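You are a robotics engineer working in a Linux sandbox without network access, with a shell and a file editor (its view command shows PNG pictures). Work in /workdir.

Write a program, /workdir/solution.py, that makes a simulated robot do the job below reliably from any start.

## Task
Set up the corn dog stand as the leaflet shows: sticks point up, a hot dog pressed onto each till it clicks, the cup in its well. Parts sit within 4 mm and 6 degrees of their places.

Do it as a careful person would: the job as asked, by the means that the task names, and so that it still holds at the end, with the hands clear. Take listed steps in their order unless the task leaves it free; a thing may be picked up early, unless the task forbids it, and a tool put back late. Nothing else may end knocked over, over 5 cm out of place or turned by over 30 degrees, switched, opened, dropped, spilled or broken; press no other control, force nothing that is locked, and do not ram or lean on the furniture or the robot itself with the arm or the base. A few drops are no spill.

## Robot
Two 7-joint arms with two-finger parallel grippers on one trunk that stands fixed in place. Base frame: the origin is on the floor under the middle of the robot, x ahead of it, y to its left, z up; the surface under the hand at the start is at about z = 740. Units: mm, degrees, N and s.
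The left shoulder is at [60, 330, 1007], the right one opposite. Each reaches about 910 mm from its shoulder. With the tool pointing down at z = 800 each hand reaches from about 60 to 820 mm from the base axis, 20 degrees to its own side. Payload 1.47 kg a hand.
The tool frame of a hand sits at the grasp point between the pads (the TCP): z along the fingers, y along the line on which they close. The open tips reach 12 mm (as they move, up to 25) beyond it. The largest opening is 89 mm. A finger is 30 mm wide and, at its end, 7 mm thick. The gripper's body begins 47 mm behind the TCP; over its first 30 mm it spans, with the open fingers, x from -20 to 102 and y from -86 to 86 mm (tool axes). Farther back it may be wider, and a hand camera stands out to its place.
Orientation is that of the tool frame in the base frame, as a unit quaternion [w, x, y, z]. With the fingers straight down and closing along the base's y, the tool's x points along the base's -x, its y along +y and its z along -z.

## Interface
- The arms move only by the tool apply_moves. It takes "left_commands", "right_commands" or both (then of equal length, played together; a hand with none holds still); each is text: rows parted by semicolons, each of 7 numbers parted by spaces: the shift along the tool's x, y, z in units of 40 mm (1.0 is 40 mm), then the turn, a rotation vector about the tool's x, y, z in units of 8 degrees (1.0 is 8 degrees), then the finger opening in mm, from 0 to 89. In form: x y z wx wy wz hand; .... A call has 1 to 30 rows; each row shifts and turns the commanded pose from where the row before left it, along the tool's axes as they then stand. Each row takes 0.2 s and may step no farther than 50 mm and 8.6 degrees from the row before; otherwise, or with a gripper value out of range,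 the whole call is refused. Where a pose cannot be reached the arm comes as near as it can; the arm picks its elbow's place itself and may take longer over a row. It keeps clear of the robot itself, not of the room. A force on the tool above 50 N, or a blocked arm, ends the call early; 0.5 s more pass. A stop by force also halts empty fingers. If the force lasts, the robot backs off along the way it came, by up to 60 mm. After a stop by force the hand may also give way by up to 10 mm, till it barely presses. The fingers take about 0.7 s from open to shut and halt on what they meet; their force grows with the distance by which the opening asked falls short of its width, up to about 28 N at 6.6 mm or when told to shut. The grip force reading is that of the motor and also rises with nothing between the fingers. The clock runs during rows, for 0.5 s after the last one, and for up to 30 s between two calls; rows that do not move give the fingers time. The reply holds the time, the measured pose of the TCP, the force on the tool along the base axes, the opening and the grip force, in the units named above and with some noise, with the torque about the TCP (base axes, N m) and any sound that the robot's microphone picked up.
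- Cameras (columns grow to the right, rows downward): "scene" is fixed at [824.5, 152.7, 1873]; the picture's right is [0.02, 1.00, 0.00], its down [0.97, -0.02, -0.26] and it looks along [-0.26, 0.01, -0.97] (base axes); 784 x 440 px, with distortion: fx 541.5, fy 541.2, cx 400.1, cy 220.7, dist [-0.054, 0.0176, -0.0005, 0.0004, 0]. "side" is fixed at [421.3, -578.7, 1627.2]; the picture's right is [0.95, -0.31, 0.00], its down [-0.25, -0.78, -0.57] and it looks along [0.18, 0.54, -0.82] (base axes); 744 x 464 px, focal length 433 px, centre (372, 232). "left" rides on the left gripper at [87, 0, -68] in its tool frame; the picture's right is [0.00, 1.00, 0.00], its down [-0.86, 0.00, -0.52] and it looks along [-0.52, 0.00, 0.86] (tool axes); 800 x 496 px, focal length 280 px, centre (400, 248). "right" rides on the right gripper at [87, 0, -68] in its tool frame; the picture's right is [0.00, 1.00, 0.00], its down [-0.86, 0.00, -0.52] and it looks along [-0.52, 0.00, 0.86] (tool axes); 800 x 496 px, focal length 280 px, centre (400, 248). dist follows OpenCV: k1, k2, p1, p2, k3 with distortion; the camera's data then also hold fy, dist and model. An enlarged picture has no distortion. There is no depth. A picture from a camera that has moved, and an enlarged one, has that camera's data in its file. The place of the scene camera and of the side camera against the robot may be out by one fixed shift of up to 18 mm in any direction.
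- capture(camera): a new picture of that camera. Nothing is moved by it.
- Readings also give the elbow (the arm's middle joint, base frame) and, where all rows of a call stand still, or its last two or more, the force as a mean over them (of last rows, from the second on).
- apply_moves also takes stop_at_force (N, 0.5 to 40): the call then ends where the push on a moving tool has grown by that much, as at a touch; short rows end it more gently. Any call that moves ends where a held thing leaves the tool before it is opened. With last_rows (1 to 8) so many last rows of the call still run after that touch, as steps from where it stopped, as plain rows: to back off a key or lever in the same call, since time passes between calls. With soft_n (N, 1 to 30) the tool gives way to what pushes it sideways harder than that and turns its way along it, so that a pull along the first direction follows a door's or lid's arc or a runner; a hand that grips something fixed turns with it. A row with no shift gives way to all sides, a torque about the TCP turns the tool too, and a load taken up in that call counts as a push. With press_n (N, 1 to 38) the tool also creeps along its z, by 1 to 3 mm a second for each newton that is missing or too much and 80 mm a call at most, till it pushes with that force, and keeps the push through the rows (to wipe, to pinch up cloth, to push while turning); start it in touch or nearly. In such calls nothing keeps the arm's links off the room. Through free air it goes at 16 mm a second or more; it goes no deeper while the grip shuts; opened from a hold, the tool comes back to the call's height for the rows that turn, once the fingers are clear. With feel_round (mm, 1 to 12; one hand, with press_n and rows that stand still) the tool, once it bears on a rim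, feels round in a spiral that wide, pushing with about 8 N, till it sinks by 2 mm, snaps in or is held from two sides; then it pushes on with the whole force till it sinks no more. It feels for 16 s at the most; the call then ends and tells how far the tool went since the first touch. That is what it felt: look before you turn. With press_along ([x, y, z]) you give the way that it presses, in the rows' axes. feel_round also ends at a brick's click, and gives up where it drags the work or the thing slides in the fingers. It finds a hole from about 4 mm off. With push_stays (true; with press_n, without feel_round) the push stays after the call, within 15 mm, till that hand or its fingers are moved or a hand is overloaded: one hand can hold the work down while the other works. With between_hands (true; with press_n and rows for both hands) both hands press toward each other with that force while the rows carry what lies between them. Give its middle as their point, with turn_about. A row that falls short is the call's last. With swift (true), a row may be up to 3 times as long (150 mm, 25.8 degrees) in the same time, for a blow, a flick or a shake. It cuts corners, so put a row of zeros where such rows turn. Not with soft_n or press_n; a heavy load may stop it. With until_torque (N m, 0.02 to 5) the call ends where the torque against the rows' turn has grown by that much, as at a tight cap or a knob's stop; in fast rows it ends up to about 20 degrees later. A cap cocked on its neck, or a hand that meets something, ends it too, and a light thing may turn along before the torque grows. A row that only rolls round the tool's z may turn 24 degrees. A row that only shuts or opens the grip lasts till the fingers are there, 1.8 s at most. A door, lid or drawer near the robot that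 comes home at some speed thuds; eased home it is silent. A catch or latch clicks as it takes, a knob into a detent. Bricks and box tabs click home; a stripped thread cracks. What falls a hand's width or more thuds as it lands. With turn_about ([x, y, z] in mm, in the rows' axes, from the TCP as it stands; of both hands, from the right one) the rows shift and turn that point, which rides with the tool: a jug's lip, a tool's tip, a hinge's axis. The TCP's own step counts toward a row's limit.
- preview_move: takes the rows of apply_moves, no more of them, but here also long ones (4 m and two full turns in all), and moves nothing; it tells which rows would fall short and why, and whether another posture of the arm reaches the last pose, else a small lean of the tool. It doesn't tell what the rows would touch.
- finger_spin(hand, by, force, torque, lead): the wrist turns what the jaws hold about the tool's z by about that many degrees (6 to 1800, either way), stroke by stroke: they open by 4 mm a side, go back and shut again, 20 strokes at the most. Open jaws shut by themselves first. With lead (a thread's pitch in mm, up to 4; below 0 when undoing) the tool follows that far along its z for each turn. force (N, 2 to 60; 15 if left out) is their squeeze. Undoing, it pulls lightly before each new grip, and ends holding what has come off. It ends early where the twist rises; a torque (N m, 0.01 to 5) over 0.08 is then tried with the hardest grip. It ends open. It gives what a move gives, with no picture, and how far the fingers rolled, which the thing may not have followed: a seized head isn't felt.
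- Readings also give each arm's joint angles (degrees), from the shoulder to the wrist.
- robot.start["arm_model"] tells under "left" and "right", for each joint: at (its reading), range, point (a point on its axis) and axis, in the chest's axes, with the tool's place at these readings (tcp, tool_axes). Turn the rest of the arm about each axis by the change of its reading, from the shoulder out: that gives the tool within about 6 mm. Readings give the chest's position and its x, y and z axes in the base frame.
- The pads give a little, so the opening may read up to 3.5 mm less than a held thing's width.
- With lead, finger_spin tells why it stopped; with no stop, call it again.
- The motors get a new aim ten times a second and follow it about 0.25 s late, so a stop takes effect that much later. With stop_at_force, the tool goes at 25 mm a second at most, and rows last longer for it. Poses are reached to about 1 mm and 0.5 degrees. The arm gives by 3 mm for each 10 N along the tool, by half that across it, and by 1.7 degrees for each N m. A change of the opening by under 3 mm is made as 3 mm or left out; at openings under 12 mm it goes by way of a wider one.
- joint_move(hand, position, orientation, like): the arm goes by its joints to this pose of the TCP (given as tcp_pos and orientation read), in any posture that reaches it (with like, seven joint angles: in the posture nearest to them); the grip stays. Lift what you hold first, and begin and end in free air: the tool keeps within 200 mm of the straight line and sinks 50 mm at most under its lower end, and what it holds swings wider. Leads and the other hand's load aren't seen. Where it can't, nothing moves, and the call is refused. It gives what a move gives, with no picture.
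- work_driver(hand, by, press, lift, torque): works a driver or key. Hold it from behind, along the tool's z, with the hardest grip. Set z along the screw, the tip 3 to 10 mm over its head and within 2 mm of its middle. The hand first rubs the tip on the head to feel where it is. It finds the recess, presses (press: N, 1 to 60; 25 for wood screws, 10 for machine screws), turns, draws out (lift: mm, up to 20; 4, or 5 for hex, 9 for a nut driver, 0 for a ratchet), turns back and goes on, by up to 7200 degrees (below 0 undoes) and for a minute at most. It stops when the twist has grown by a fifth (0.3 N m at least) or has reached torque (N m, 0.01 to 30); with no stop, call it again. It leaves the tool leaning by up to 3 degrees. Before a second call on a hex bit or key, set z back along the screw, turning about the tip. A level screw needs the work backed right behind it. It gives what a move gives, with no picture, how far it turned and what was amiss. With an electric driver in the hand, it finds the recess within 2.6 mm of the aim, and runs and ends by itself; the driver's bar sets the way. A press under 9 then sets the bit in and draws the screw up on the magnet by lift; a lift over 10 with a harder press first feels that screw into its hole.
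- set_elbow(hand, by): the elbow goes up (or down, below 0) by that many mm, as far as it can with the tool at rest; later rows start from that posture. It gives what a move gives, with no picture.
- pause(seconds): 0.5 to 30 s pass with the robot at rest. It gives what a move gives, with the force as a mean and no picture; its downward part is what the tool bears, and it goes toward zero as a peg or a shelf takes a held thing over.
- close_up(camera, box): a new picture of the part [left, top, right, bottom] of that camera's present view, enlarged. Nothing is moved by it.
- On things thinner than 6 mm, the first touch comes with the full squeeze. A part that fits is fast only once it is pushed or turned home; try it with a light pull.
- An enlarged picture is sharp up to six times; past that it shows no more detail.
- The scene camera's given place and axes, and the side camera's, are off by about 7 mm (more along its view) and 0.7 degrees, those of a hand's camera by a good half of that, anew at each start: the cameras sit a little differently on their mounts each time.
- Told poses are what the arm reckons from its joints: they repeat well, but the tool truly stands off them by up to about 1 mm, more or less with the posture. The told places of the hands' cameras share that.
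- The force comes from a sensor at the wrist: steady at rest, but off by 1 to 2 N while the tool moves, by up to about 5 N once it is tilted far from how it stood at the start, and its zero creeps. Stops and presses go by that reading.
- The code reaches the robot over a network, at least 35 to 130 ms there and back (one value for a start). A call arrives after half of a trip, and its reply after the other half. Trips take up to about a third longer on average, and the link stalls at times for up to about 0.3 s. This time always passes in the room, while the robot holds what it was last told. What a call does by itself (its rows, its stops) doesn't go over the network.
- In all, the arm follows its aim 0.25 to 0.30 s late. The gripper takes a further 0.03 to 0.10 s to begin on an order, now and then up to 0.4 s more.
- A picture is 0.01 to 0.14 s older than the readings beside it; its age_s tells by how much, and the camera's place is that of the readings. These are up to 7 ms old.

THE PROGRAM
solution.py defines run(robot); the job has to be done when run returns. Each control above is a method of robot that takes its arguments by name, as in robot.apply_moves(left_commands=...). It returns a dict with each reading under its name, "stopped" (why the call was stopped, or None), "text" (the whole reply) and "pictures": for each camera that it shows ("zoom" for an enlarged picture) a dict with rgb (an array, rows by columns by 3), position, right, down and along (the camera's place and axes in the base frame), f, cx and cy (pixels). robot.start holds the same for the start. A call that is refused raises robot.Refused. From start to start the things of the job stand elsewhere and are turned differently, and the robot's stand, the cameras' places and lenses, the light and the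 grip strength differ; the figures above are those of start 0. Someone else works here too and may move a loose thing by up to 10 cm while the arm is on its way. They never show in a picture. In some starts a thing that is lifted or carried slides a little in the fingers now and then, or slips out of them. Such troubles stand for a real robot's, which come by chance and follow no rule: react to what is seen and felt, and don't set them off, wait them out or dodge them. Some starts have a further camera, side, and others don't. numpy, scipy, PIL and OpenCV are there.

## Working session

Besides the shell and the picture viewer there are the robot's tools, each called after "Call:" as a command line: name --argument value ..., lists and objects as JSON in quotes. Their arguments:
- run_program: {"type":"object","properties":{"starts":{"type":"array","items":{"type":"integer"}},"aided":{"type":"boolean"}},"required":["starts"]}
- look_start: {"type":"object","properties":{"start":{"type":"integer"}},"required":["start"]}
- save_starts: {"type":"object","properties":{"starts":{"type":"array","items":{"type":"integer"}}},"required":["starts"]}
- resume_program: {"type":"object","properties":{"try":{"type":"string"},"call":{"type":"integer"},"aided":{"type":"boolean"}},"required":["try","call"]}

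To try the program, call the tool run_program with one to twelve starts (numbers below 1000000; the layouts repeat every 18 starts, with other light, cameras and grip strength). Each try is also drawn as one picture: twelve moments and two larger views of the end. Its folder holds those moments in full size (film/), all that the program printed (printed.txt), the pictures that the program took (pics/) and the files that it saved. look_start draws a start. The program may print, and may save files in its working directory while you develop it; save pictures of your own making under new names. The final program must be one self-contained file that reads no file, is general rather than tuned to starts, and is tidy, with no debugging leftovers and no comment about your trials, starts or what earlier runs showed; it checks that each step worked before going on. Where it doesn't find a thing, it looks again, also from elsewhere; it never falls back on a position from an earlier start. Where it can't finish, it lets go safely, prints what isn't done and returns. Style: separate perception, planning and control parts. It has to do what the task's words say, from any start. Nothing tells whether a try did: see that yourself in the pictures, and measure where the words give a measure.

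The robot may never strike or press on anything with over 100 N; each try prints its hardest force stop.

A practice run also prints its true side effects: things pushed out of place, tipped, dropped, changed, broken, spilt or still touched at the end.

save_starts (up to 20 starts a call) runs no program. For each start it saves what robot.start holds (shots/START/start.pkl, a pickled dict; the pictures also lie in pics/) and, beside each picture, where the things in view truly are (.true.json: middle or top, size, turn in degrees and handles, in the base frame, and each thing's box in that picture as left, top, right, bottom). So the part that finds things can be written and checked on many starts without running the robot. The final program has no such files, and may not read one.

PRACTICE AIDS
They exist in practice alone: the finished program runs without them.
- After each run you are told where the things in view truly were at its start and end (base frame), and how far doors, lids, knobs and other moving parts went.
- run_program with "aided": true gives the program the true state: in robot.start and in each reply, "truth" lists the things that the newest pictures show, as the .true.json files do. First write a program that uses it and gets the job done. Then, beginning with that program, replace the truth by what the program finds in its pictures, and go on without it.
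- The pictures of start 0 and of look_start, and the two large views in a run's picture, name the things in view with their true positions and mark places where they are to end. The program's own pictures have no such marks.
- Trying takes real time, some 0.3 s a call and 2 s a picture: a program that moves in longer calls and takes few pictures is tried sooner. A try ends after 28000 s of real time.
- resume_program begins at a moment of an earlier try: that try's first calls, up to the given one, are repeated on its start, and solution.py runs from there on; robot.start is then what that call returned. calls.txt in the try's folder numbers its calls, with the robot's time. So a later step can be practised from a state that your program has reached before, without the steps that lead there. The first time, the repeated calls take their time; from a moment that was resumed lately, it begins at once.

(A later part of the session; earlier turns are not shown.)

```bash
cd /workdir && cat src/d_plan2.py
```

```text
# In the order of preference: how far the fingers lean toward a part's foot (degrees), and how far
# from its foot they hold it.
LEANS = {STICK: (40, 32, 47, 24, 16, 9), HOT_DOG: (40, 32, 47, 24, 16, 9), CUP: (60, 70, 50, 40, 80, 30, 20, 90, 10)}
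GRIP_DISTANCES = {STICK: (95, 85, 75), HOT_DOG: (72, 62, 80), CUP: (102, 112, 120)}
ENGAGEMENT = {STICK: HOLE_DEPTH, HOT_DOG: STICK.length - HOLE_DEPTH - HOT_DOG_RISE, CUP: WELL_DEPTH}
# Ways to let the camera see the block past a held part: the fingers' least lean, and a step back and aside.
PEEKS = {STICK: [(40, 0, 0)], HOT_DOG: [(40, 90, 30), (52, 55, 30), (65, 20, 30)], CUP: [(40, 0, 0)]}
SLIDE = {STICK: 15.0, HOT_DOG: 10.0, CUP: 35.0}      # room left under a carried part, for it may slide down
SHOVE_TURNS = np.radians([(tilt, yaw, roll) for tilt in (0, 5, 10, 18, 36, 52)
                          for yaw in range(0, 360, 45 if tilt else 360) for roll in (0, 90, 180, 270)])
VIEW_AXES = [turn(UP * yaw) @ turn([0.0, np.pi - tilt, 0.0]) @ turn(UP * roll)
             for tilt in np.radians([8, 22, 36, 50, 62, 74]) for yaw in np.radians(np.arange(0, 360, 20))
             for roll in np.radians(np.arange(0, 360, 45))]


@dataclass
class Stroke:
    """A run of straight tool moves, and the posture in which to begin it."""
    cost: float
    poses: list
    posture: np.ndarray
    load: Part = None       # the part in the tool frame


def grasp_pose(part, approach, lean, distance, depth):
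    """The tool across the part, leaning so that its fingers and its camera face the part's foot.

    The part's axis crosses the tool's at that distance from the foot and that depth beyond the TCP.
    """
    z_axis = np.cos(lean) * approach - np.sin(lean) * part.axis
    axes = axes_from(z_axis, -np.cos(lean) * part.axis - np.sin(lean) * approach)
    return Pose(part.at(distance) - depth * z_axis, axes)


def pose_for(load, goal, direction):
    """The tool pose that brings the held part to the goal, with the fingers facing that way."""
    way = np.cross([0.0, 1.0, 0.0], load.axis)
    in_tool = axes_from(load.axis, way * np.sign(way[2] - way[0]))
    axes = axes_from(goal.axis, direction) @ in_tool.T
    return Pose(goal.foot - axes @ load.foot, axes)


def facing(tool):
    """The level way in which the fingers of a tool face that holds an upright part."""
    way = unit(np.cross(UP, tool.R[:, 1]))
    return way * np.sign(way @ (tool.R[:, 2] - tool.R[:, 0]))


def lean_of(load):
    """How far the fingers lean toward the foot of the part that they hold."""
    return angle_between(load.axis, UP) - np.pi / 2


def between(start, end, count):
    return [start.shifted(share * (end.p - start.p)) for share in np.linspace(0, 1, count)]


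def shortfall(value, wanted):
    return max(1.0 - float(value) / wanted, 0.0)


def cramped(room):
    """The cost of working with so little room round the hand."""
    return 5.0 * shortfall(room, 7.0) ** 2 + 1.5 * shortfall(room, 22.0)


class Planner:
    """Chooses grasps, ways of setting a part in, and paths between them."""

    HOVER = 60.0            # from where a grasp is approached
    TOUCH_DOWN = 3.5        # how much lower the fingers are sent where they have to feel for the ground
    LIFT = 60.0
    BACK_OFF = 55.0

    def __init__(self, scene, models, posture_of):
        self.scene, self.models, self.posture_of = scene, models, posture_of
        self.shunned = {hand: [] for hand in HANDS}

    # ---- postures -----------------------------------------------------------------

    def shun(self, hand, posture):
        """Plan without this posture for as long as the other arm stands as it does now."""
        self.shunned[hand].append((posture, self.posture_of(other_hand(hand))))

    def _body_clearance(self, hand, postures, obstacles, opening=40.0, load=None):
        """The least gap of the arm to the room, and of arm and hand to the rest of the robot."""
        model, other = self.models[hand], other_hand(hand)
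        links, link_radii = model.link_balls(postures)
        gap = obstacles.clearance(links[:, 3:], link_radii[3:])
        for shunned, beside in self.shunned[hand]:
            if np.abs(beside - self.posture_of(other)).max() < 0.1:
                gap = np.minimum(gap, 3.0 * (np.degrees(np.abs(postures - shunned).max(1)) - 8.0))
        centres, radii = loaded_hand_balls(opening, load)
        bulky = (radii > 15) | (np.arange(len(radii)) % 6 == 0)
        centres, radii = centres[bulky], radii[bulky]
        tcp, axes, _, _ = model.forward(postures)
        gripper = tcp[:, None] + centres @ axes.transpose(0, 2, 1)
        their_links, their_radii = self.models[other].link_balls(self.posture_of(other))
        their_hand = self.models[other].pose(self.posture_of(other)).to_base([[0, 0, -30], [30, 0, -110]])
        theirs = np.vstack([their_links[0], their_hand])
        their_radii = np.append(their_radii, [90.0, 90.0])

        def gaps(a, a_radii, b, b_radii):
            distance = np.linalg.norm(a[:, :, None] - b[:, None], axis=3)
            return (distance - a_radii[:, None] - b_radii).min((1, 2))

        moving, moving_radii = np.hstack([links[:, 3:], gripper]), np.append(link_radii[3:], radii)
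        return np.minimum.reduce([gap, gaps(moving, moving_radii, theirs[None], their_radii) - ARMS_APART,
                                  gaps(gripper, radii, links[:, :8], link_radii[:8]),
                                  gaps(links[:, 8:], link_radii[8:], links[:, :3], link_radii[:3])])

    def best_stroke(self, hand, options, obstacles, near=None, limit=24):
        """Of (cost, poses, load) options, the cheapest that the arm can follow; None if none."""
        model = self.models[hand]
        options = [(cost + max(map(model.overreach, poses)), poses, load) for cost, poses, load in options]
        options = sorted((option for option in options if option[0] < np.inf), key=lambda option: option[0])
        near = self.posture_of(hand) if near is None else near
        best = None
        for first in range(0, len(options), limit):
            batch = options[first:first + limit]
            if best and best.cost <= batch[0][0] + 0.5:
                break
            seeds = np.stack([np.vstack([near, model.seeds(poses[0], 13)]) for _, poses, _ in batch])
            count = seeds.shape[1]
            postures = seeds.reshape(-1, 7)
            worst, path = np.zeros(len(postures)), []
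            for step in range(len(batch[0][1])):
                tcp = np.repeat([poses[step].p for _, poses, _ in batch], count, 0)
                axes = np.repeat([poses[step].R for _, poses, _ in batch], count, 0)
                postures, reached = model.solve(tcp, axes, postures, 10 if path else 25)
                reached &= self._body_clearance(hand, postures, obstacles) > 5.0
                if path:
                    reached &= np.abs(postures - path[-1]).max(1) < np.radians(45)
                worst = np.maximum(worst, np.where(reached, model.strain(postures), np.inf))
                path.append(postures)
            costs = (np.repeat([cost for cost, _, _ in batch], count) + worst
                     + 0.04 * ((path[0] - near) ** 2).sum(1))
            index = int(np.argmin(costs))
            if costs[index] < (best.cost if best else np.inf):
                _, poses, load = batch[index // count]
                best = Stroke(costs[index], poses, path[0][index], load)
        return best

    # ---- looking ------------------------------------------------------------------

    def viewpoint(self, hand, mount, target, distance, cost_of):
        """A stroke to where the hand's camera sees the target; cost_of rates a pose of the camera."""
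        to_tool, options = mount.inverse(), []
        for stretch, axes in itertools.product((1.0, 1.25), VIEW_AXES):
            camera = Pose(target - stretch * distance * (axes[:, 2] - 0.15 * axes[:, 1]), axes)
            tool = camera @ to_tool
            if not self.models[hand].overreach(tool):
                options.append((cost_of(camera) + 3.0 * (stretch - 1.0), [tool], None))
        options = sorted(options, key=lambda option: option[0])[:500]
        obstacles = Obstacles(self.scene)
        gaps = obstacles.hand_clearance([poses[0] for _, poses, _ in options], 89.0) if options else []
        return self.best_stroke(hand, [option for option, gap in zip(options, gaps) if gap > 35.0], obstacles)

    # ---- moving a part to its goal ------------------------------------------------

    def transfer(self, hand, part, goal):
        """The stroke that takes the part so that it can be set down, with the cost of both; None if none."""
        best = None
        for rank, options in enumerate(self.grasps(part, anyhow=goal is None)):
            if best and best.cost < 0.25 * rank + 1.0:
                break
            take = self.best_stroke(hand, options, Obstacles(self.scene))
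            if down := take and self.set_down(hand, take.load, goal, [part], take.posture):
                take.cost += 0.25 * rank + down.cost
                best = take if not best or take.cost < best.cost else best
        return best

    def grasps(self, part, anyhow):
        """Batches of ways to take the part, the best first; anyhow, it may be held at any place and lean."""
        kind = part.kind
        if part.stands:
            return (self.cup_options(part, lean) for lean in np.radians(LEANS[CUP]))
        usual = np.array(GRIP_DISTANCES[kind])
        anywhere = kind.length * (0.5 + np.array([0.0, 0.13, -0.13, 0.26, -0.26, 0.39, -0.39]))
        ways = [(part, lean, usual) for lean in LEANS[kind] if kind is CUP or not anyhow]
        if kind is CUP:
            ways.append((part.reversed(), 0, kind.length - usual))
        if anyhow:
            ways += [(faced, lean, anywhere) for lean in (30, 0, 55) for faced in (part, part.reversed())]
        return (self.take_options(part, faced, np.radians(lean), distances) for faced, lean, distances in ways)

    def set_down(self, hand, load, goal, without=(), near=None):
        """A stroke [near, above, down, away] that brings the held part to its goal.

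        With no goal it brings it to a free place from which it is easily taken again.
        """
        obstacles = Obstacles(self.scene, without)
        if goal:
            options = self.seat_options(load, goal, obstacles)
        elif load.kind is CUP:
            options = self.spot_options(load, obstacles)
        else:
            options = self.notch_options(load, obstacles)
        return self.best_stroke(hand, options, obstacles, near)

    def top_press(self, hand, part):
        """A stroke [near, above, touch] by which the shut fingertips' lower edge comes down on a part's head."""
        obstacles, options = Obstacles(self.scene, without=[part]), []
        for lean, direction in itertools.product(np.radians([75, 60, 45]), self._directions()):
            axes = grasp_pose(part, direction, lean, 0.0, 0.0).R
            touch = Pose(part.head - axes @ [13.0, 0.0, finger_reach(0.0)], axes)
            above = touch.shifted(20.0 * UP)
            near = above.shifted(-110.0 * np.cos(lean) * direction)
            room = obstacles.hand_clearance([near, above, touch.shifted(-6.0 * UP)], 0.0).min()
            if room > 1.5:
                options.append((np.cos(lean) + cramped(room), [near, above, touch], None))
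        return self.best_stroke(hand, options, obstacles)

    def _directions(self):
        """Level ways for the fingers to face."""
        return [self.scene.block.R @ heading(yaw) for yaw in np.radians(np.arange(0, 360, 10))]

    def take_options(self, part, faced, lean, distances):
        """Ways to take a lying part, leaning toward the foot of faced: (cost, [hover, grasp, lifted], load)."""
        obstacles, itself, kind = Obstacles(self.scene, without=[part]), Obstacles.of_part(part), part.kind
        down = unit(part.axis * part.axis[2] - UP)
        side = np.cross(part.axis, down)
        tip = finger_reach(kind.opening)
        overlaps = np.array([13.5, 12.0, 10.5, 9.0, 7.5, 6.0] + [4.5, 3.0, 1.8] * bool(lean == 0))
        corner = 15.0 * np.sin(lean) - 3.5 * (np.sin(lean) + np.cos(lean) - 1)
        depths = tip - (overlaps - corner) / np.cos(lean)
        options = []
        for roll in np.radians([0, -8, 8, -16, 16, -24, 24, -32, 32, -40, 40]):
            approach = np.cos(roll) * down + np.sin(roll) * side
            for preference, distance in enumerate(distances):
                poses = [grasp_pose(faced, approach, lean, distance, depth) for depth in depths]
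                gaps = obstacles.hand_clearance(poses, kind.opening)
                fitting = np.flatnonzero((gaps >= np.minimum(2.4, 0.35 * overlaps)) & (depths < tip + 1))
                if not len(fitting):
                    continue
                grasp, overlap = poses[fitting[0]], overlaps[fitting[0]]
                if itself.hand_clearance([grasp], kind.opening)[0] < 2.0:
                    continue
                hover, lifted = grasp.shifted(-self.HOVER * approach), grasp.shifted(self.LIFT * UP)
                way_in = obstacles.hand_clearance(between(grasp, hover, 6), kind.opening)
                way_out = obstacles.hand_clearance(between(grasp, lifted, 6), 2 * kind.radius)
                if min(way_in.min(), way_out.min()) < min(way_in[0], 2.0) - 0.1:
                    continue
                room = min(way_in[3:].min(), way_out[3:].min())
                cost = (0.15 * preference + 3.0 * roll ** 2 + 5.0 * shortfall(overlap, 13.0) ** 2
                        + 3.0 * shortfall(room, 16.0))
                felt = grasp.shifted(self.TOUCH_DOWN * approach * (overlap < 4.0))
                options.append((float(cost), [hover, felt, lifted], part.moved(grasp.inverse())))
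        return options

    def cup_options(self, cup, lean):
        """Ways to take the standing cup near its rim."""
        obstacles, options = Obstacles(self.scene, without=[cup]), []
        for yaw in np.radians(np.arange(0, 360, 15)):
            grasp = grasp_pose(cup, heading(yaw), lean, GRIP_DISTANCES[CUP][0], 2.0)
            hover, lifted = grasp.shifted(self.HOVER * UP), grasp.shifted(self.LIFT * UP)
            room = obstacles.hand_clearance(between(grasp, hover, 3), 89.0).min()
            if room > 4.0:
                options.append((3.0 * shortfall(room, 25.0), [hover, grasp, lifted], cup.moved(grasp.inverse())))
        return options

    def seat_options(self, load, goal, obstacles):
        """Ways to lower the held part onto its goal: (cost, [near, above, seated, away], load)."""
        kind, block, options = load.kind, self.scene.block, []
        for direction in self._directions():
            seated = pose_for(load, goal, direction)
            above = seated.shifted((ENGAGEMENT[kind] + 20.0) * UP)
            away = seated.shifted(self.BACK_OFF * (UP if kind is CUP else unit(0.35 * UP - direction)))
            room = min(obstacles.hand_clearance(between(seated, above, 4), 2 * kind.radius).min(),
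                       obstacles.hand_clearance(between(seated, away, 4), kind.opening).min())
            if room < 1.5:
                continue
            left = np.cross(UP, direction)
            hidden_by_row = kind is HOT_DOG and abs(direction @ block.R[:, 1]) < 0.3
            for lean, back, aside in PEEKS[kind]:
                pitch = max(np.radians(lean) - lean_of(load), 0.0)
                shift = np.copysign(aside, left @ (block.p - goal.foot)) * left - back * direction
                near = Pose(above.p + shift + SLIDE[kind] * UP, turn(pitch * left) @ above.R)
                way_in = obstacles.hand_clearance(between(above, near, 4), 2 * kind.radius, load)
                if way_in.min() > min(room, 10.0, way_in[0]) - 1.0:
                    cost = cramped(room) + 0.7 * hidden_by_row + 0.3 * pitch
                    options.append((cost, [near, above, seated, away], load))
        return options

    def surely_table(self):
        """The outline round the things on the table."""
        scene = self.scene
        corners = [box_solid(pose, [tray.length, tray.width, 0.0]) for tray, pose in scene.trays.items()]
        corners += [box_solid(scene.block, BLOCK_SIZE), box_solid(scene.leaflet, [0.0, LEAFLET_WIDTH, 0.0])]
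        return cv2.convexHull(np.vstack(corners)[:, :2].astype(np.float32))

    def free_spots(self, obstacles):
        """Places for the cup between the other things, near the robot's middle: (cost, place)."""
        scene, surely_table, spots = self.scene, self.surely_table(), []
        for spot in at_height(TABLE_GRID[::10, ::10].reshape(-1, 2), scene.table_z):
            if cv2.pointPolygonTest(surely_table, tuple(spot[:2]), True) > CUP.radius + 5.0:
                room = obstacles.distances(spot + np.outer([5.0, 70.0, 130.0], UP)).min()
                if room > CUP.radius + 20.0:
                    cost = np.linalg.norm(spot[:2] - [520.0, 0.0]) / 150 + 2.0 * shortfall(room, 110.0)
                    spots.append((float(cost), spot))
        return sorted(spots, key=lambda spot: spot[0])[:4]

    def spot_options(self, load, obstacles):
        """Ways to stand the held cup on a free spot, or else to lay it there with its mouth toward the robot."""
        options = []
        for extra, spot in self.free_spots(obstacles):
            found = self.seat_options(load, Part(CUP, spot, UP), obstacles)
            for axis in map(heading, np.radians([120, 150, 180, 210, 240])):
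                goal = Part.about(CUP, spot + CUP.radius * UP, axis)
                if obstacles.distances(part_balls(goal)[0]).min() > CUP.radius + 15.0:
                    found += self.lay_options(load, goal, obstacles, 6.0 + 2.0 * axis[0])
            options += [(cost + extra, poses, load) for cost, poses, _ in found]
        return options

    def notch_options(self, load, obstacles):
        """Ways to lay the held rod into a free notch of its tray."""
        kind, tray = load.kind, TRAY_OF[load.kind]
        pose, options = self.scene.trays[tray], []
        for offset, way in itertools.product(NOTCH_OFFSETS, (1, -1)):
            goal = Part.about(kind, pose.to_base([offset, 0.0, tray.part_height]), way * pose.R[:, 1])
            if all(np.linalg.norm(other.at(np.linspace(0, other.kind.length, 16))[:, None] - part_balls(goal)[0],
                                  axis=2).min() > 25.0 for other in obstacles.parts):
                options += self.lay_options(load, goal, obstacles)
        return options

    def lay_options(self, load, goal, obstacles, cost=0.0):
        """The way, if there is one, to let go of the held part at this goal or just over it."""
        for drop in (0.0, 3.0, 6.0, 10.0, 15.0):
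            down = pose_for(load, goal, -UP).shifted(drop * UP)
            above = down.shifted(self.LIFT * UP)
            if obstacles.hand_clearance(between(down, above, 6), load.kind.opening).min() > 0.5:
                return [(cost + drop / 4, [above, above, down, above], load)]
        return []

    # ---- freeing a rod that can't be taken where it lies ---------------------------

    def escapes(self, rod):
        """Level shifts that bring the rod to where a hand can take it, the shortest first."""
        scene, obstacles = self.scene, Obstacles(self.scene, without=[rod])
        along, (centres, radii) = unit(level(rod.axis)), part_balls(rod)
        ways = [sign * way for way in (np.cross(UP, along), along) for sign in (1, -1)]
        nearest = min(rod.middle[0], self.surely_table()[:, 0, 0].min() + 15.0)      # to the table's edge
        for length, way in itertools.product((25.0, 50.0, 85.0, 120.0, 155.0, 200.0, 260.0), ways):
            swept = centres + np.multiply.outer(np.linspace(0.0, length, 20), way)[:, None]
            gaps = obstacles.clearance(swept, radii)
            moved = Part(rod.kind, rod.foot + length * way, rod.axis)
            if gaps.min() < min(gaps[0], 0.0) - 1.5 or moved.middle[0] < nearest:
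                continue
            if gaps[-1] > 3.0:      # nothing bears it there
                height = scene.resting_height(rod.kind, moved.middle)
                moved = Part(rod.kind, level(moved.foot) + height * UP, along)
            then = replace(scene, loose=[moved if part is rod else part for part in scene.loose])
            if any(Planner(then, self.models, self.posture_of).transfer(hand, moved, None) for hand in HANDS):
                yield length * way

    def shove(self, hand, rod, shift):
        """A stroke [hover, behind, pushed, lifted] by which the shut fingertips push the rod by this shift."""
        obstacles, around_rod = Obstacles(self.scene, without=[rod]), Obstacles.of_part(rod)
        way, (centres, radii), radius, options = unit(shift), hand_balls(0.0), rod.kind.radius, []
        contact = rod.middle - np.round(way @ rod.axis) * rod.axis * rod.kind.length / 2
        sideways, tips_z = np.cross(UP, way), contact[2] - min(radius - 1.0, 6.0)
        for tilt, yaw, roll in SHOVE_TURNS:
            axes = turn(UP * (bearing(way) + yaw)) @ turn([0.0, np.pi - tilt, 0.0]) @ turn(UP * roll)
            bottoms = centres @ axes[2] - radii
            edge = centres[bottoms < bottoms.min() + 0.8 * radius] @ axes.T
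            centred = Pose(level(contact - edge.mean(0)) + (tips_z - bottoms.min()) * UP, axes)
            half = np.ptp(edge @ sideways) / 2 + 2.0
            for aside in half * np.array([0.0, 0.5, -0.5, 0.8, -0.8, 1.0, -1.0]):
                tries = [centred.shifted(aside * sideways - back * way) for back in np.arange(0.0, 46.0, 3.0)]
                behind = tries[np.argmax(around_rod.hand_clearance(tries, 0.0) > 3.0)]
                pushed = behind.shifted(shift + 4.0 * way)
                hover, lifted = behind.shifted(-self.HOVER * axes[:, 2]), pushed.shifted(-self.HOVER * axes[:, 2])
                course = between(hover, behind, 4) + between(behind, pushed, 8) + between(pushed, lifted, 4)
                if (behind is not tries[0]
                        and obstacles.hand_clearance([pose.shifted(2.0 * UP) for pose in course], 0.0).min() > 1.2):
                    options.append((tilt + abs(aside / half) + 2.0 / half, [hover, behind, pushed, lifted], None))
                    break
        return self.best_stroke(hand, options, obstacles)

    # ---- paths --------------------------------------------------------------------

    def way_out(self, hand, pose, posture, opening, load):
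        """The stroke straight out of a tight place; None if the hand has room there, or no such way."""
        obstacles, back, strokes = Obstacles(self.scene), -pose.R[:, 2], []
        room = obstacles.hand_clearance([pose], opening, load)[0]
        if room > TRANSIT_CLEARANCE / 2:
            return None
        for direction in [UP, back, unit(UP + back), *(unit(UP + heading(yaw)) for yaw in np.arange(8) * np.pi / 4)]:
            poses = between(pose, pose.shifted(210.0 * direction), 36)
            gaps = obstacles.hand_clearance(poses, opening, load)
            end = np.argmax(gaps > 2 * TRANSIT_CLEARANCE)
            postures, reached = self.models[hand].solve(poses[end].p, pose.R, posture)
            if end and reached[0] and gaps[:end].min() > min(room, 3.0) - 0.5:
                strokes.append(Stroke(end, [poses[end]], postures[0]))
        return min(strokes, key=lambda stroke: stroke.cost, default=None)

    def path(self, hand, goal, opening, load=None):
        """Postures through which the arm gets to the goal posture in the clear; None if none."""
        model, start = self.models[hand], self.posture_of(hand)
        obstacles = Obstacles(self.scene)
        nodes = [start, goal, *self._detours(model, start), *self._detours(model, goal)]
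        nodes += self._detours(model, (start + goal) / 2)
        nodes = np.array(nodes)
        room = np.minimum(self._gaps(hand, nodes, obstacles, opening, load), TRANSIT_CLEARANCE + 4)
        usable = [i for i in range(len(nodes)) if i < 2 or room[i] > TRANSIT_CLEARANCE]
        lengths = np.linalg.norm(nodes[:, None] - nodes, axis=2) + 0.4
        routes = [[0, 1]] + [[0, i, 1] for i in usable[2:]]
        routes += [[0, i, j, 1] for i in usable[2:] for j in usable[2:] if i != j]
        routes.sort(key=lambda route: sum(lengths[i, j] for i, j in zip(route, route[1:])))
        verdicts = {}
        for route in routes:
            legs = list(zip(route, route[1:]))
            if not all(verdicts.get(leg, True) for leg in legs):
                continue
            for i, j in legs:
                if (i, j) not in verdicts:
                    verdicts[i, j] = self._leg_is_clear(hand, nodes[i], nodes[j], room[i], room[j],
                                                        obstacles, opening, load)
                if not verdicts[i, j]:
                    break
            else:
                return [step for i, j in legs for step in self._short_legs(model, nodes[i], nodes[j], load)]
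        return None

    @staticmethod
    def _detours(model, posture):
        """Postures that hold the tool higher, or drawn back, from where this one holds it."""
        pose = model.pose(posture)
        back, home = -pose.R[:, 2], unit((model.points[0] - pose.p) * [1, 1, 0])
        shifts = np.array([60 * UP, 130 * UP, 210 * UP, 300 * UP, 80 * back, 80 * back + 110 * UP,
                           120 * home + 120 * UP, 200 * home + 240 * UP])
        found, reached = model.solve(pose.p + shifts, pose.R, np.tile(posture, (len(shifts), 1)))
        return list(found[reached])

    def _gaps(self, hand, postures, obstacles, opening, load):
        tcp, axes, _, _ = self.models[hand].forward(postures)
        poses = [Pose(p, R) for p, R in zip(tcp, axes)]
        return np.minimum(obstacles.hand_clearance(poses, opening, load),
                          self._body_clearance(hand, postures, obstacles, opening, load))

    def _leg_is_clear(self, hand, start, end, start_room, end_room, obstacles, opening, load):
        count = int(np.abs(end - start).sum() / np.radians(2.5)) + 4
        postures = np.linspace(start, end, count)
        tcp = self.models[hand].forward(postures)[0]
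        from_start = np.linalg.norm(tcp - tcp[0], axis=1)
        from_end = np.linalg.norm(tcp - tcp[-1], axis=1)
        wanted = TRANSIT_CLEARANCE + 0.1 * np.minimum(from_start, from_end).clip(0, 150)
        for room, distance in ((start_room, from_start), (end_room, from_end)):     # less round a tight end
            wanted = np.minimum(wanted, room - 2.0 - 0.15 * max(room, 0.0) + 0.1 * (distance - 25.0).clip(0))
        return all((self._gaps(hand, postures[part], obstacles, opening, load) >= wanted[part]).all()
                   for part in (slice(None, None, 6), slice(None)))

    def _short_legs(self, model, start, end, load):
        """Split a leg until the tool keeps near the direct way, as a joint move asks."""
        tcp, axes, _, _ = model.forward(np.linspace(start, end, 21))
        bulge = np.linalg.norm(tcp - np.linspace(tcp[0], tcp[-1], 21), axis=1).max()
        sag = min(tcp[0, 2], tcp[-1, 2]) - tcp[:, 2].min()
        turns = Rotation.from_matrix(axes[0].T @ axes)
        direct = Rotation.from_rotvec(np.linspace(np.zeros(3), turns[-1].as_rotvec(), 21))
        wobble = (direct.inv() * turns).magnitude().max()
        if bulge < 140.0 and sag < 30.0 and (load is None or wobble < np.radians(4.5)):
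            return [end]
        middle = (start + end) / 2
        return self._short_legs(model, start, middle, load) + self._short_legs(model, middle, end, load)
```

```bash
cd /workdir && cat src/c_plan.py
```

```text
# ======================================================================================
# Planning: arm model, clearance, grasps and paths
# ======================================================================================

JOINT_MARGIN = np.radians(7.0)
TRANSIT_CLEARANCE = 14.0
ARMS_APART = 30.0
EASY_STRETCH, FULL_STRETCH = 725.0, 758.0      # from the shoulder to the flange


class ArmModel:
    """Forward and inverse kinematics of one arm, for many postures at once."""

    def __init__(self, model, chest):
        self.reference = np.radians(model["at"])
        self.low, self.high = np.radians(np.array(model["range"], float)).T
        self.points = chest.to_base(model["point"])
        self.axes = unit(np.array(model["axis"], float) @ chest.R.T)
        tool_axes = Rotation.from_matrix(np.array(model["tool_axes"], float).T).as_matrix()
        self.tool = chest @ Pose(np.array(model["tcp"], float), tool_axes)
        self.skew = np.cross(np.eye(3), self.axes[:, None, :])
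        self._tabulate_postures()

    def _tabulate_postures(self):
        low = np.maximum(self.low, np.radians([-110, -40, -110, 35, -170, -90, -170]))
        high = np.minimum(self.high, np.radians([110, 95, 110, 165, 170, 150, 170]))
        postures = np.random.default_rng(0).uniform(low, high, (60000, 7))
        tcp, axes, joints, _ = self.forward(postures)
        useful = (tcp[:, 0] > 200) & (tcp[:, 2] > 650) & (axes[:, 2, 2] < 0.2) & (joints[:, 3, 2] > 1030)
        self.table = postures[useful]
        self.table_keys = self._keys(tcp[useful], axes[useful])

    @staticmethod
    def _keys(tcp, axes):
        wrist = tcp - 240.0 * axes[:, :, 2]
        return np.hstack([wrist / 250.0, axes[:, :, 2], 0.6 * axes[:, :, 0]])

    def forward(self, postures):
        """TCP, tool axes, and a point and the direction of each joint's axis."""
        change = np.atleast_2d(postures) - self.reference
        count = len(change)
        axes, shift = np.tile(np.eye(3), (count, 1, 1)), np.zeros((count, 3))
        points, directions = np.empty((count, 7, 3)), np.empty((count, 7, 3))
        for j, skew in enumerate(self.skew):
            points[:, j] = axes @ self.points[j] + shift
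            directions[:, j] = axes @ self.axes[j]
            angle = change[:, j, None, None]
            axes = axes @ (np.eye(3) + np.sin(angle) * skew + (1 - np.cos(angle)) * (skew @ skew))
            shift = points[:, j] - axes @ self.points[j]
        return axes @ self.tool.p + shift, axes @ self.tool.R, points, directions

    def pose(self, posture):
        tcp, axes, _, _ = self.forward(posture)
        return Pose(tcp[0], axes[0])

    def solve(self, tcp, axes, seeds, rounds=25, margin=JOINT_MARGIN):
        """Postures near the seeds that reach the poses, and which of them truly do."""
        low, high = self.low + margin, self.high - margin
        postures = np.clip(np.atleast_2d(seeds), low, high)
        for remaining in range(rounds, -1, -1):
            at, now, points, directions = self.forward(postures)
            twist = Rotation.from_matrix(axes @ now.transpose(0, 2, 1)).as_rotvec()
            error = np.hstack([(tcp - at) / 250.0, twist])
            size = (error ** 2).sum(1)
            if remaining == 0 or size.max() < 1e-8:
                return postures, size < 1e-5
            jacobian = np.concatenate([np.cross(directions, at[:, None] - points) / 250.0, directions], 2)
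            step = self._damped_step(jacobian, error, size)
            stuck = ((postures <= low) & (step < 0)) | ((postures >= high) & (step > 0))
            if stuck.any():
                step = self._damped_step(jacobian * ~stuck[:, :, None], error, size)
            step *= 0.5 / np.maximum(np.abs(step).max(1, keepdims=True), 0.5)
            postures = np.clip(postures + step, low, high)

    @staticmethod
    def _damped_step(jacobian, error, size):
        normal = jacobian.transpose(0, 2, 1) @ jacobian + (1e-4 + 0.05 * size)[:, None, None] * np.eye(6)
        return (jacobian @ np.linalg.solve(normal, error[:, :, None]))[:, :, 0]

    def overreach(self, pose):
        """A quick rating: 0 if the flange is near enough to the shoulder, infinite if it is too far from it."""
        stretch = np.linalg.norm(pose.p - 150.0 * pose.R[:, 2] - self.points[0])
        return max(stretch - EASY_STRETCH, 0.0) / 8.0 if stretch < FULL_STRETCH else np.inf

    def seeds(self, pose, count):
        distance = ((self.table_keys - self._keys(pose.p[None], pose.R[None])) ** 2).sum(1)
        return self.table[np.argpartition(distance, count)[:count]]

    def strain(self, postures):
        """How awkward postures are: near a joint's end, stretched, folded, wrist straight or elbow low."""
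        degrees = np.degrees(postures)
        room = np.degrees(np.minimum(postures - self.low, self.high - postures))
        elbow_z = self.forward(postures)[2][:, 3, 2]
        return ((np.clip(22 - room, 0, None) ** 2).sum(1) / 250
                + np.clip(52 - degrees[:, 3], 0, None) ** 2 / 150
                + np.clip(degrees[:, 3] - 148, 0, None) ** 2 / 40
                + np.clip(25 - np.abs(degrees[:, 5]), 0, None) ** 2 / 300
                + np.clip(1200 - elbow_z, 0, None) ** 2 / 15000
                + np.clip(-degrees[:, 1] - 20, 0, None) ** 2 / 1000)

    def link_balls(self, postures):
        """Balls that cover the arm from the shoulder to the wrist: centres and radii."""
        _, axes, points, directions = self.forward(postures)
        shoulder, elbow, wrist = points[:, 1], points[:, 3], points[:, 5]
        forearm = directions[:, 4] * np.sign(((elbow - wrist) * directions[:, 4]).sum(1))[:, None]
        centres = [shoulder - 200 * UP, shoulder - 100 * UP, shoulder, (shoulder + points[:, 2]) / 2,
                   points[:, 2], elbow]
        centres += [wrist + distance * forearm for distance in (300, 230, 160, 90, 0)]
        centres.append(points[:, 6] - 85 * axes[:, :, 2])
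        return np.stack(centres, 1), np.array([70, 70, 90, 80, 75, 85, 62, 58, 58, 72, 72, 56], float)


def hand_balls(opening):
    """Balls that cover the gripper, in the tool frame; those of the bulky parts are generous."""
    tip, half = finger_reach(opening), opening / 2
    balls = []
    for side in (-1, 1):
        balls += [(x, side * (half + 3.5), tip - back, 3.5)
                  for x in (-11.5, -4, 4, 11.5) for back in (3.5, 10, 18, 27, 36)]
        balls += [(x, side * (half + 9.5), tip - back, 4.0) for x in (-4.5, 4.5) for back in (12, 20, 28, 36)]
        knuckle = np.array([half + 10, tip - 49])
        corner = np.array([half + 45 - 0.11 * opening, tip - 67 - 0.17 * opening])
        balls += [(x, side * y, z, 8.5) for x in (-6, 6) for y, z in np.linspace(knuckle, corner, 5)]
    balls += [(x, y, -62, 21) for x in (-5, 11) for y in (-36, -18, 0, 18, 36)]
    balls += [(0, y, -90, 34) for y in (-27, 0, 27)]
    balls += [(0, y, z, 42) for y in (-16, 16) for z in (-120, -150)]
    balls += [(0, 0, z, 48) for z in (-185, -220)]
    balls += [(-45, y, z, 19) for y in (-6, 6) for z in (-88, -112)]
    balls += [(91, 0, -81, 27), (68, 0, -101, 13), (50, 0, -112, 13)]
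    balls = np.array(balls, float)
    return balls[:, :3], balls[:, 3]


def part_balls(part):
    kind = part.kind
    inset = kind.radius * (0.3 if kind is CUP else 1.0)
    count = int(kind.length / max(kind.radius, 8.0)) + 1
    return part.at(np.linspace(inset, kind.length - inset, count)), np.full(count, kind.radius)


class Obstacles:
    """The table, what stands on it and the wall behind the leaflet, as solids with a distance to any point."""

    def __init__(self, scene, without=()):
        self.table_z, self.doubt = scene.table_z, scene.doubt
        self.parts = [part for part in scene.parts() if not any(part is other for other in without)]
        self.boxes = []
        if scene.block:
            self._add_box(scene.block, (0, 0, -BLOCK_SIZE[2] / 2), BLOCK_SIZE)
        for tray, pose in scene.trays.items():
            self._add_box(pose, (0, 0, tray.plate / 2), (tray.length, tray.width, tray.plate))
            for side in (-1, 1):
                self._add_box(pose, (0, side * tray.rail_offset, tray.rail_top / 2),
                              (tray.length, RAIL_WIDTH, tray.rail_top))
        if scene.leaflet:
            self._add_box(leaflet_face(scene.leaflet), (85, 0, 0), (200, LEAFLET_WIDTH + 30, LEAFLET_SLANT + 30))
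            back = scene.leaflet.to_base([[LEAFLET_DEPTH, way * LEAFLET_WIDTH / 2, 0.0] for way in (1, -1)])
            self._add_box(flat_pose(back[:, 0].max(), 0.0, scene.table_z, 0.0), (500, 0, 0), (1000, 3000, 3000))

    @staticmethod
    def of_part(part):
        return Obstacles(Scene(table_z=part.middle[2] - 150.0, loose=[part]))

    def _add_box(self, pose, centre, size):
        self.boxes.append((Pose(pose.to_base(centre), pose.R), np.array(size) / 2))

    def clearance(self, centres, radii):
        """For each set of balls (the last two axes of centres), its least gap to anything."""
        flat = centres.reshape(-1, 3)
        sizes = np.broadcast_to(radii, centres.shape[:-1]).ravel()
        gap = flat[:, 2] - self.table_z
        low = np.flatnonzero(gap - sizes < 340.0)
        gap[low] = np.minimum(gap[low], self.distances(flat[low])) - self.doubt
        return (gap - sizes).reshape(centres.shape[:-1]).min(-1)

    def distances(self, points):
        """From each point to the nearest thing on the table."""
        nearest = np.full(len(points), np.inf)
        for pose, half in self.boxes:
            nearest = np.minimum(nearest, self._outside(np.abs(pose.to_local(points)) - half))
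        for part in self.parts:
            offset = points - part.middle
            along = offset @ part.axis
            across = np.sqrt(np.maximum((offset ** 2).sum(1) - along ** 2, 0.0))
            beyond = np.column_stack([across - part.kind.radius, np.abs(along) - part.kind.length / 2])
            nearest = np.minimum(nearest, self._outside(beyond))
        return nearest

    @staticmethod
    def _outside(beyond):
        return np.sqrt((np.maximum(beyond, 0.0) ** 2).sum(1)) + np.minimum(beyond.max(1), 0.0)

    def hand_clearance(self, poses, opening, load=None):
        """The least gap of the gripper, and of the part that it holds, at each pose."""
        centres, radii = loaded_hand_balls(opening, load)
        return self.clearance(np.stack([pose.to_base(centres) for pose in poses]), radii)


def loaded_hand_balls(opening, load):
    balls = [hand_balls(opening)] + ([part_balls(load)] if load else [])
    return np.vstack([b[0] for b in balls]), np.concatenate([b[1] for b in balls])
```

```bash
cd /workdir && ls; ls runs 2>/dev/null | tail -40; cat dev/log.py; cat dev/brief.sh; cat dev/rep.py; cat dev/ed.py
```

```text
build.sh
dev
pics
runs
shots
solution.py
src
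start0
summ.py
017_start50
017_start51
017_start52
017_start53
017_start54
017_start55
018_start50
018_start51
018_start52
018_start53
018_start54
018_start55
019_start100
019_start101
019_start102
019_start103
019_start104
019_start105
019_start106
019_start107
019_start108
025_start104
025_start106
025_start109
025_start110
025_start111
025_start112
025_start113
025_start114
025_start115
026_start1
026_start2
026_start3
026_start4
027_start10
027_start12
027_start5
027_start6
027_start7
027_start8


# ---- development logging ----
import pickle as _pk, time as _tm, sys as _sys, traceback as _tb, builtins as _bi
np.set_printoptions(precision=1,suppress=True,linewidth=200)
_log=open('log.txt','w')
def _L(*a): _bi.print(*a,file=_log,flush=True)
def print(*a):
    _L(*a); _bi.print('%.0f'%(_rob.t if _rob else 0),*[str(x)[:110] for x in a])
class _Rob:
    def __init__(s,r): s.r=r; s.start=r.start; s.Refused=r.Refused; s.n=0; s.truth=r.start.get('truth'); s.calls=0; s.t=0
    def who(s):
        f=_sys._getframe(2); names=[]
        while f and len(names)<2:
            n=f.f_code.co_name
            if n not in ('_rows','move','move_to_height','look','swing','look_at','follow_path','_tr','_tk','_sv','face','begin','note','<genexpr>','<listcomp>','w','persist','_mv'): names.append(n)
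            f=f.f_back
        return names
    def show(s,rep,h,tag):
        s.calls+=1; s.t=rep['time']
        _L('  %3d %6.1f %-22s'%(s.calls,rep['time'],tag),h[0],np.array(rep[h+'_tcp_pos']),'F',np.array(rep.get(h+'_mean force',rep[h+'_force'])),'w',rep[h+'_width'],rep[h+'_grasp_force'],('STOP '+rep['stopped'][15:17] if 'by as much as was asked' in rep['stopped'] else 'ODDSTOP '+rep['stopped'][:150]) if rep['stopped'] else '',rep.get('heard',''))
        return rep
    def apply_moves(s,**k): return s.show(s.r.apply_moves(**k),'left' if 'left_commands' in k else 'right','<'.join(s.who()))
    def joint_move(s,**k):
        try: return s.show(s.r.joint_move(**k),k['hand'],'J '+'<'.join(s.who()))
        except s.r.Refused as e: _L('  REFUSED',e); raise
    def capture(s,camera):
        rep=s.r.capture(camera=camera); s.calls+=1; s.n+=1; name='%03d_%s'%(s.n,s.who()[0]); pic=dict(rep['pictures'][camera]); rgb=pic.pop('rgb'); j=s.job
        s.truth=rep.get('truth'); _L('  %3d        PIC'%s.calls,name,camera)
        def plain(x):
            if isinstance(x,Pose): return ('Pose',x.p,x.R)
            if isinstance(x,Part): return ('Part',x.kind.name,x.foot,x.axis,x.girth)
            if isinstance(x,dict): return {(k.length if isinstance(k,Tray) else (k[0].name,k[1]) if isinstance(k,tuple) else k):plain(v) for k,v in x.items()}
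            if isinstance(x,list): return [plain(v) for v in x]
            return x
        _pk.dump(dict(pic=pic,camera=camera,last={k:v for k,v in {**j.arms.readings,**rep}.items() if k!='pictures'},truth=s.truth,scene=plain(vars(j.scene)),loads=plain(j.loads),mounts=plain(j.cameras.mounts),fixed=plain(j.cameras.fixed),calibrated=set(j.cameras.calibrated)),open(name+'.pkl','wb')); cv2.imwrite(name+'.png',rgb[...,::-1])
        return rep
_rob=None
def _true(p):
    if not _rob or not _rob.truth: return ''
    c=[t for t in _rob.truth if p.kind.name in t['name']]
    if not c: return 'no truth'
    t=min(c,key=lambda t:np.linalg.norm(t['centre']-p.middle)); return 'err %s tilt %s'%(p.middle-t['centre'],t['tilt'])
def _fmt(x):
    if isinstance(x,Part): return '%s mid %s ax %s g%.2f %s'%(x.kind.name,x.middle,np.round(x.axis*57.3),x.girth,_true(x))
    if isinstance(x,Pose): return '%s %.1f'%(x.p,np.degrees(bearing(x.R[:,0])))
    if isinstance(x,Fit): return 'fit'
    if isinstance(x,tuple): return ' | '.join(map(_fmt,x))
    if isinstance(x,float): return '%.2f'%x
    return str(x)
_last={}
_fit=PartFitter.fit
def _pf(self,*a,**k):
    r=_fit(self,*a,**k); f=r[1]; S=f.seen; M=f.matched
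    _last['fit']=' '.join('%d/%d'%(M[:,w].sum(),S[:,w].sum()) for w in (SIDES,slice(74,85),slice(85,96),MOUTH))+' v%s'%(f.values*[1,1,1,57,57,100]); return r
PartFitter.fit=_pf
def _wrap(name):
    f=globals()[name]
    def w(*a,**k):
        _last['fit']=''; t=_tm.process_time(); r=f(*a,**k); t=_tm.process_time()-t; _L('        .',name,_fmt(r),_last['fit'],'(%.1fs)'%t if t>1.5 else ''); return r
    globals()[name]=w
for _n in 'find_block find_tray find_leaflet calibrate_on_fingers calibrate_on_block calibrate_fixed_camera measure_block measure_tray check_in_hand measure_in_hand measure_lying measure_standing measure_cup measure_fallen_cup measure_stray foot_evidence'.split(): _wrap(_n)
_init=Job.__init__
def _ji(self,robot): robot.job=self; _init(self,robot)
Job.__init__=_ji
_take=Job.take
def _tk(self,hand,part,stroke):
    _L('== TAKE',part.kind.name,hand,part.middle,'cost %.1f'%stroke.cost,'lean %.0f'%np.degrees(lean_of(stroke.load)),'foot',stroke.load.foot); return _take(self,hand,part,stroke)
Job.take=_tk
_shove=Job.shove
def _sv(self,hand,rod,stroke):
    print('SHOVE',rod.kind.name,hand,rod.middle,stroke.poses[2].p-stroke.poses[1].p,stroke.poses[1].R[:,2]*100); return _shove(self,hand,rod,stroke)
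Job.shove=_sv
_es=Workplace.examine_stand
def _es2(self):
    _es(self); sc=self.scene
    print('stand',np.array([np.linalg.norm(level(p.middle-sc.goal(k,n).middle)) for (k,n),p in sorted(sc.stand.items(),key=lambda i:i[0][1]) if k is HOT_DOG]),len(sc.stand))
Workplace.examine_stand=_es2
_run=run
def run(robot):
    global _rob
    _rob=_Rob(robot)
    try: _run(_rob)
    except Exception: print('CRASH'); _L(_tb.format_exc()); _bi.print(_tb.format_exc()[-400:])
#!/bin/sh
# the notable lines of a run
grep -n "Setback\|SHOVE\|DROP\|CRASH\|None\|False\|measure_in_hand\|measure_stray\|Not fin\|set up\|thud\|fingers<let_go.*put_aside\|Error\|ODDSTOP\|^stand\|press_home" runs/$1*/log.txt | cut -c1-190 | sed 's/runs\///; s/\/log.txt//; s/  */ /g'
import pickle,glob,json,sys,time,os
os.chdir('/workdir')
for f in sorted(glob.glob('src/*.py'))+['dev/truth.py','dev/all.py']: exec(compile(open(f).read(),f,'exec'))
np.set_printoptions(precision=1,suppress=True,linewidth=190)
KINDS={k.name:k for k in (STICK,HOT_DOG,CUP)}
def unplain(x):
    if isinstance(x,tuple) and x and isinstance(x[0],str) and x[0]=='Pose': return Pose(x[1],x[2])
    if isinstance(x,tuple) and x and isinstance(x[0],str) and x[0]=='Part': return Part(KINDS[x[1]],*x[2:])
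    if isinstance(x,dict): return {({260.0:STICK_REST,270.0:RIBBED_BOARD}.get(k,k) if isinstance(k,float) else k):unplain(v) for k,v in x.items()}
    if isinstance(x,list): return [unplain(v) for v in x]
    return x
_models={}
class Shot:
    """a saved picture with the program's state at that time"""
    def __init__(s,run,n,mounts=None):
        s.f=n if isinstance(n,str) else glob.glob(f'runs/{run}*/%03d_*.pkl'%n)[0]; s.f=s.f[:-4]
        d=s.d=pickle.load(open(s.f+'.pkl','rb')); d['pic']['rgb']=cv2.imread(s.f+'.png')[...,::-1].copy()
        s.camera=d['camera']; s.truth=d['truth']; sc=unplain(d['scene']); sc['stand']={(KINDS[k],n):v for (k,n),v in sc['stand'].items()} if 'stand' in sc else {**{(STICK,n):v for n,v in sc['sticks'].items()},**{(HOT_DOG,n):v for n,v in sc['hot_dogs'].items()}}; s.scene=Scene(**{k:v for k,v in sc.items() if k in Scene.__dataclass_fields__}); s.loads=unplain(d['loads'])
        class R:
            start=d['last']
            def capture(_,camera): return {'pictures':{camera:d['pic']}}
        a=s.arms=Arms.__new__(Arms); a.robot=R(); a.readings=dict(d["last"]); a.clicks=0
        key=repr(d['last']['chest position'])
        if key not in _models:
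            chest=Pose(np.array(d['last']["chest position"], float), np.array(d['last']["chest axes"], float).T)
            _models[key]={h:ArmModel(d['last']['arm_model'][h],chest) for h in HANDS}
        a.models=_models[key]
        c=s.cameras=Cameras.__new__(Cameras); c.robot=R(); c.arms=a; c.fixed=unplain(d['fixed']); c.mounts=mounts or unplain(d['mounts']); c.calibrated=set(HANDS) if mounts else d['calibrated']
        s.view=c.look(s.camera); s.tool=a.pose(s.camera) if s.camera in HANDS else None
        s.lay=int(s.f.split('start')[1].split('/')[0])%18
    def true(s,name): return [t for t in s.truth or [] if name in t['name']]
    def held(s,h=None):
        h=h or next(iter(s.loads)); return s.loads[h].moved(s.arms.pose(h))
def files(run,tag=''): return sorted(glob.glob(f'runs/{run}*/[0-9][0-9][0-9]_{tag}*.pkl'))
def tscene(lay): return scene_from_truth(ALL[lay],LEAF[lay])
def draw(view,outs,name=None,scale=2,fit=None,crop=None):
    im=view.rgb*(0.55+0.45*view.open[...,None]); im=cv2.resize(im.astype(np.uint8),None,fx=scale,fy=scale,interpolation=cv2.INTER_CUBIC)
    for o in outs:
        p,n,s=in_picture(view,o)
        for i,(a,b) in enumerate(zip(p,s)):
            if abs(a).max()<5000: cv2.circle(im,tuple(int(round(((x+.5)*scale-.5)*16)) for x in a),16,(0,255,0) if b and (fit is None or fit[i]) else (255,0,255) if b else (0,0,255),-1,cv2.LINE_AA,4)
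    if crop is not None: im=im[max(crop[1],0)*scale:crop[3]*scale,max(crop[0],0)*scale:crop[2]*scale]
    if name: cv2.imwrite(name,im[...,::-1])
    return im
def around(view,pts,m=25):
    p=view.project(pts); return [int(p[:,0].min()-m),int(p[:,1].min()-m),int(p[:,0].max()+m),int(p[:,1].max()+m)]
def sheet(ims,name='/tmp/m.png',W=1800):
    rows=[];row=[];w=0
    for im in ims:
        if w+im.shape[1]>W and row: rows.append(row);row=[];w=0
        row.append(im[:,:W]); w+=im.shape[1]+4
    rows.append(row); H=sum(max(i.shape[0] for i in r)+4 for r in rows); out=np.zeros((H,W,3),np.uint8); y=0
    for r in rows:
        x=0
        for im in r: out[y:y+im.shape[0],x:x+im.shape[1]]=im; x+=im.shape[1]+4
        y+=max(i.shape[0] for i in r)+4
    cv2.imwrite(name,out[...,::-1])
def recal(run,verbose=False):
    """mounts of an old run, calibrated anew"""
    out={}
    for h in HANDS:
        S=[s for s in (Shot(run,f) for f in files(run,'calibrate')) if s.camera==h][:4]
        m0=S[0].cameras.mounts[h]; m,sup=calibrate_on_fingers([s.view for s in S],m0,np.mean([s.arms.width(h) for s in S]))
        vs=[s.view.posed(s.tool@m) for s in S]; B=tscene(S[0].lay).block
        for hs in (10,0.02):
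            m2,b,sup2=calibrate_on_block(vs,m,B,hs)
            if verbose: d=m0.inverse()@m2; print(run,h,'%.2f %.2f'%(sup,sup2),d.p,np.round(Rotation.from_matrix(d.R).as_rotvec()*57.3,2).tolist(),b.p-B.p)
        out[h]=m2
    return out
def mounts_of(run): return {h:Pose(*v) for h,v in pickle.load(open('/tmp/mounts.pkl','rb'))[run].items()}
def sub(p,a,b,n=1):
    p='/workdir/src/'+p if '/' not in p else p
    s=open(p).read(); assert s.count(a)>=1,(p,a); open(p,'w').write(s.replace(a,b) if n==0 else s.replace(a,b,n))
def span(p,a,b,new):
    p='/workdir/src/'+p if '/' not in p else p
    s=open(p).read(); i=s.index(a); j=s.index(b,i); open(p,'w').write(s[:i]+new+s[j:])
```

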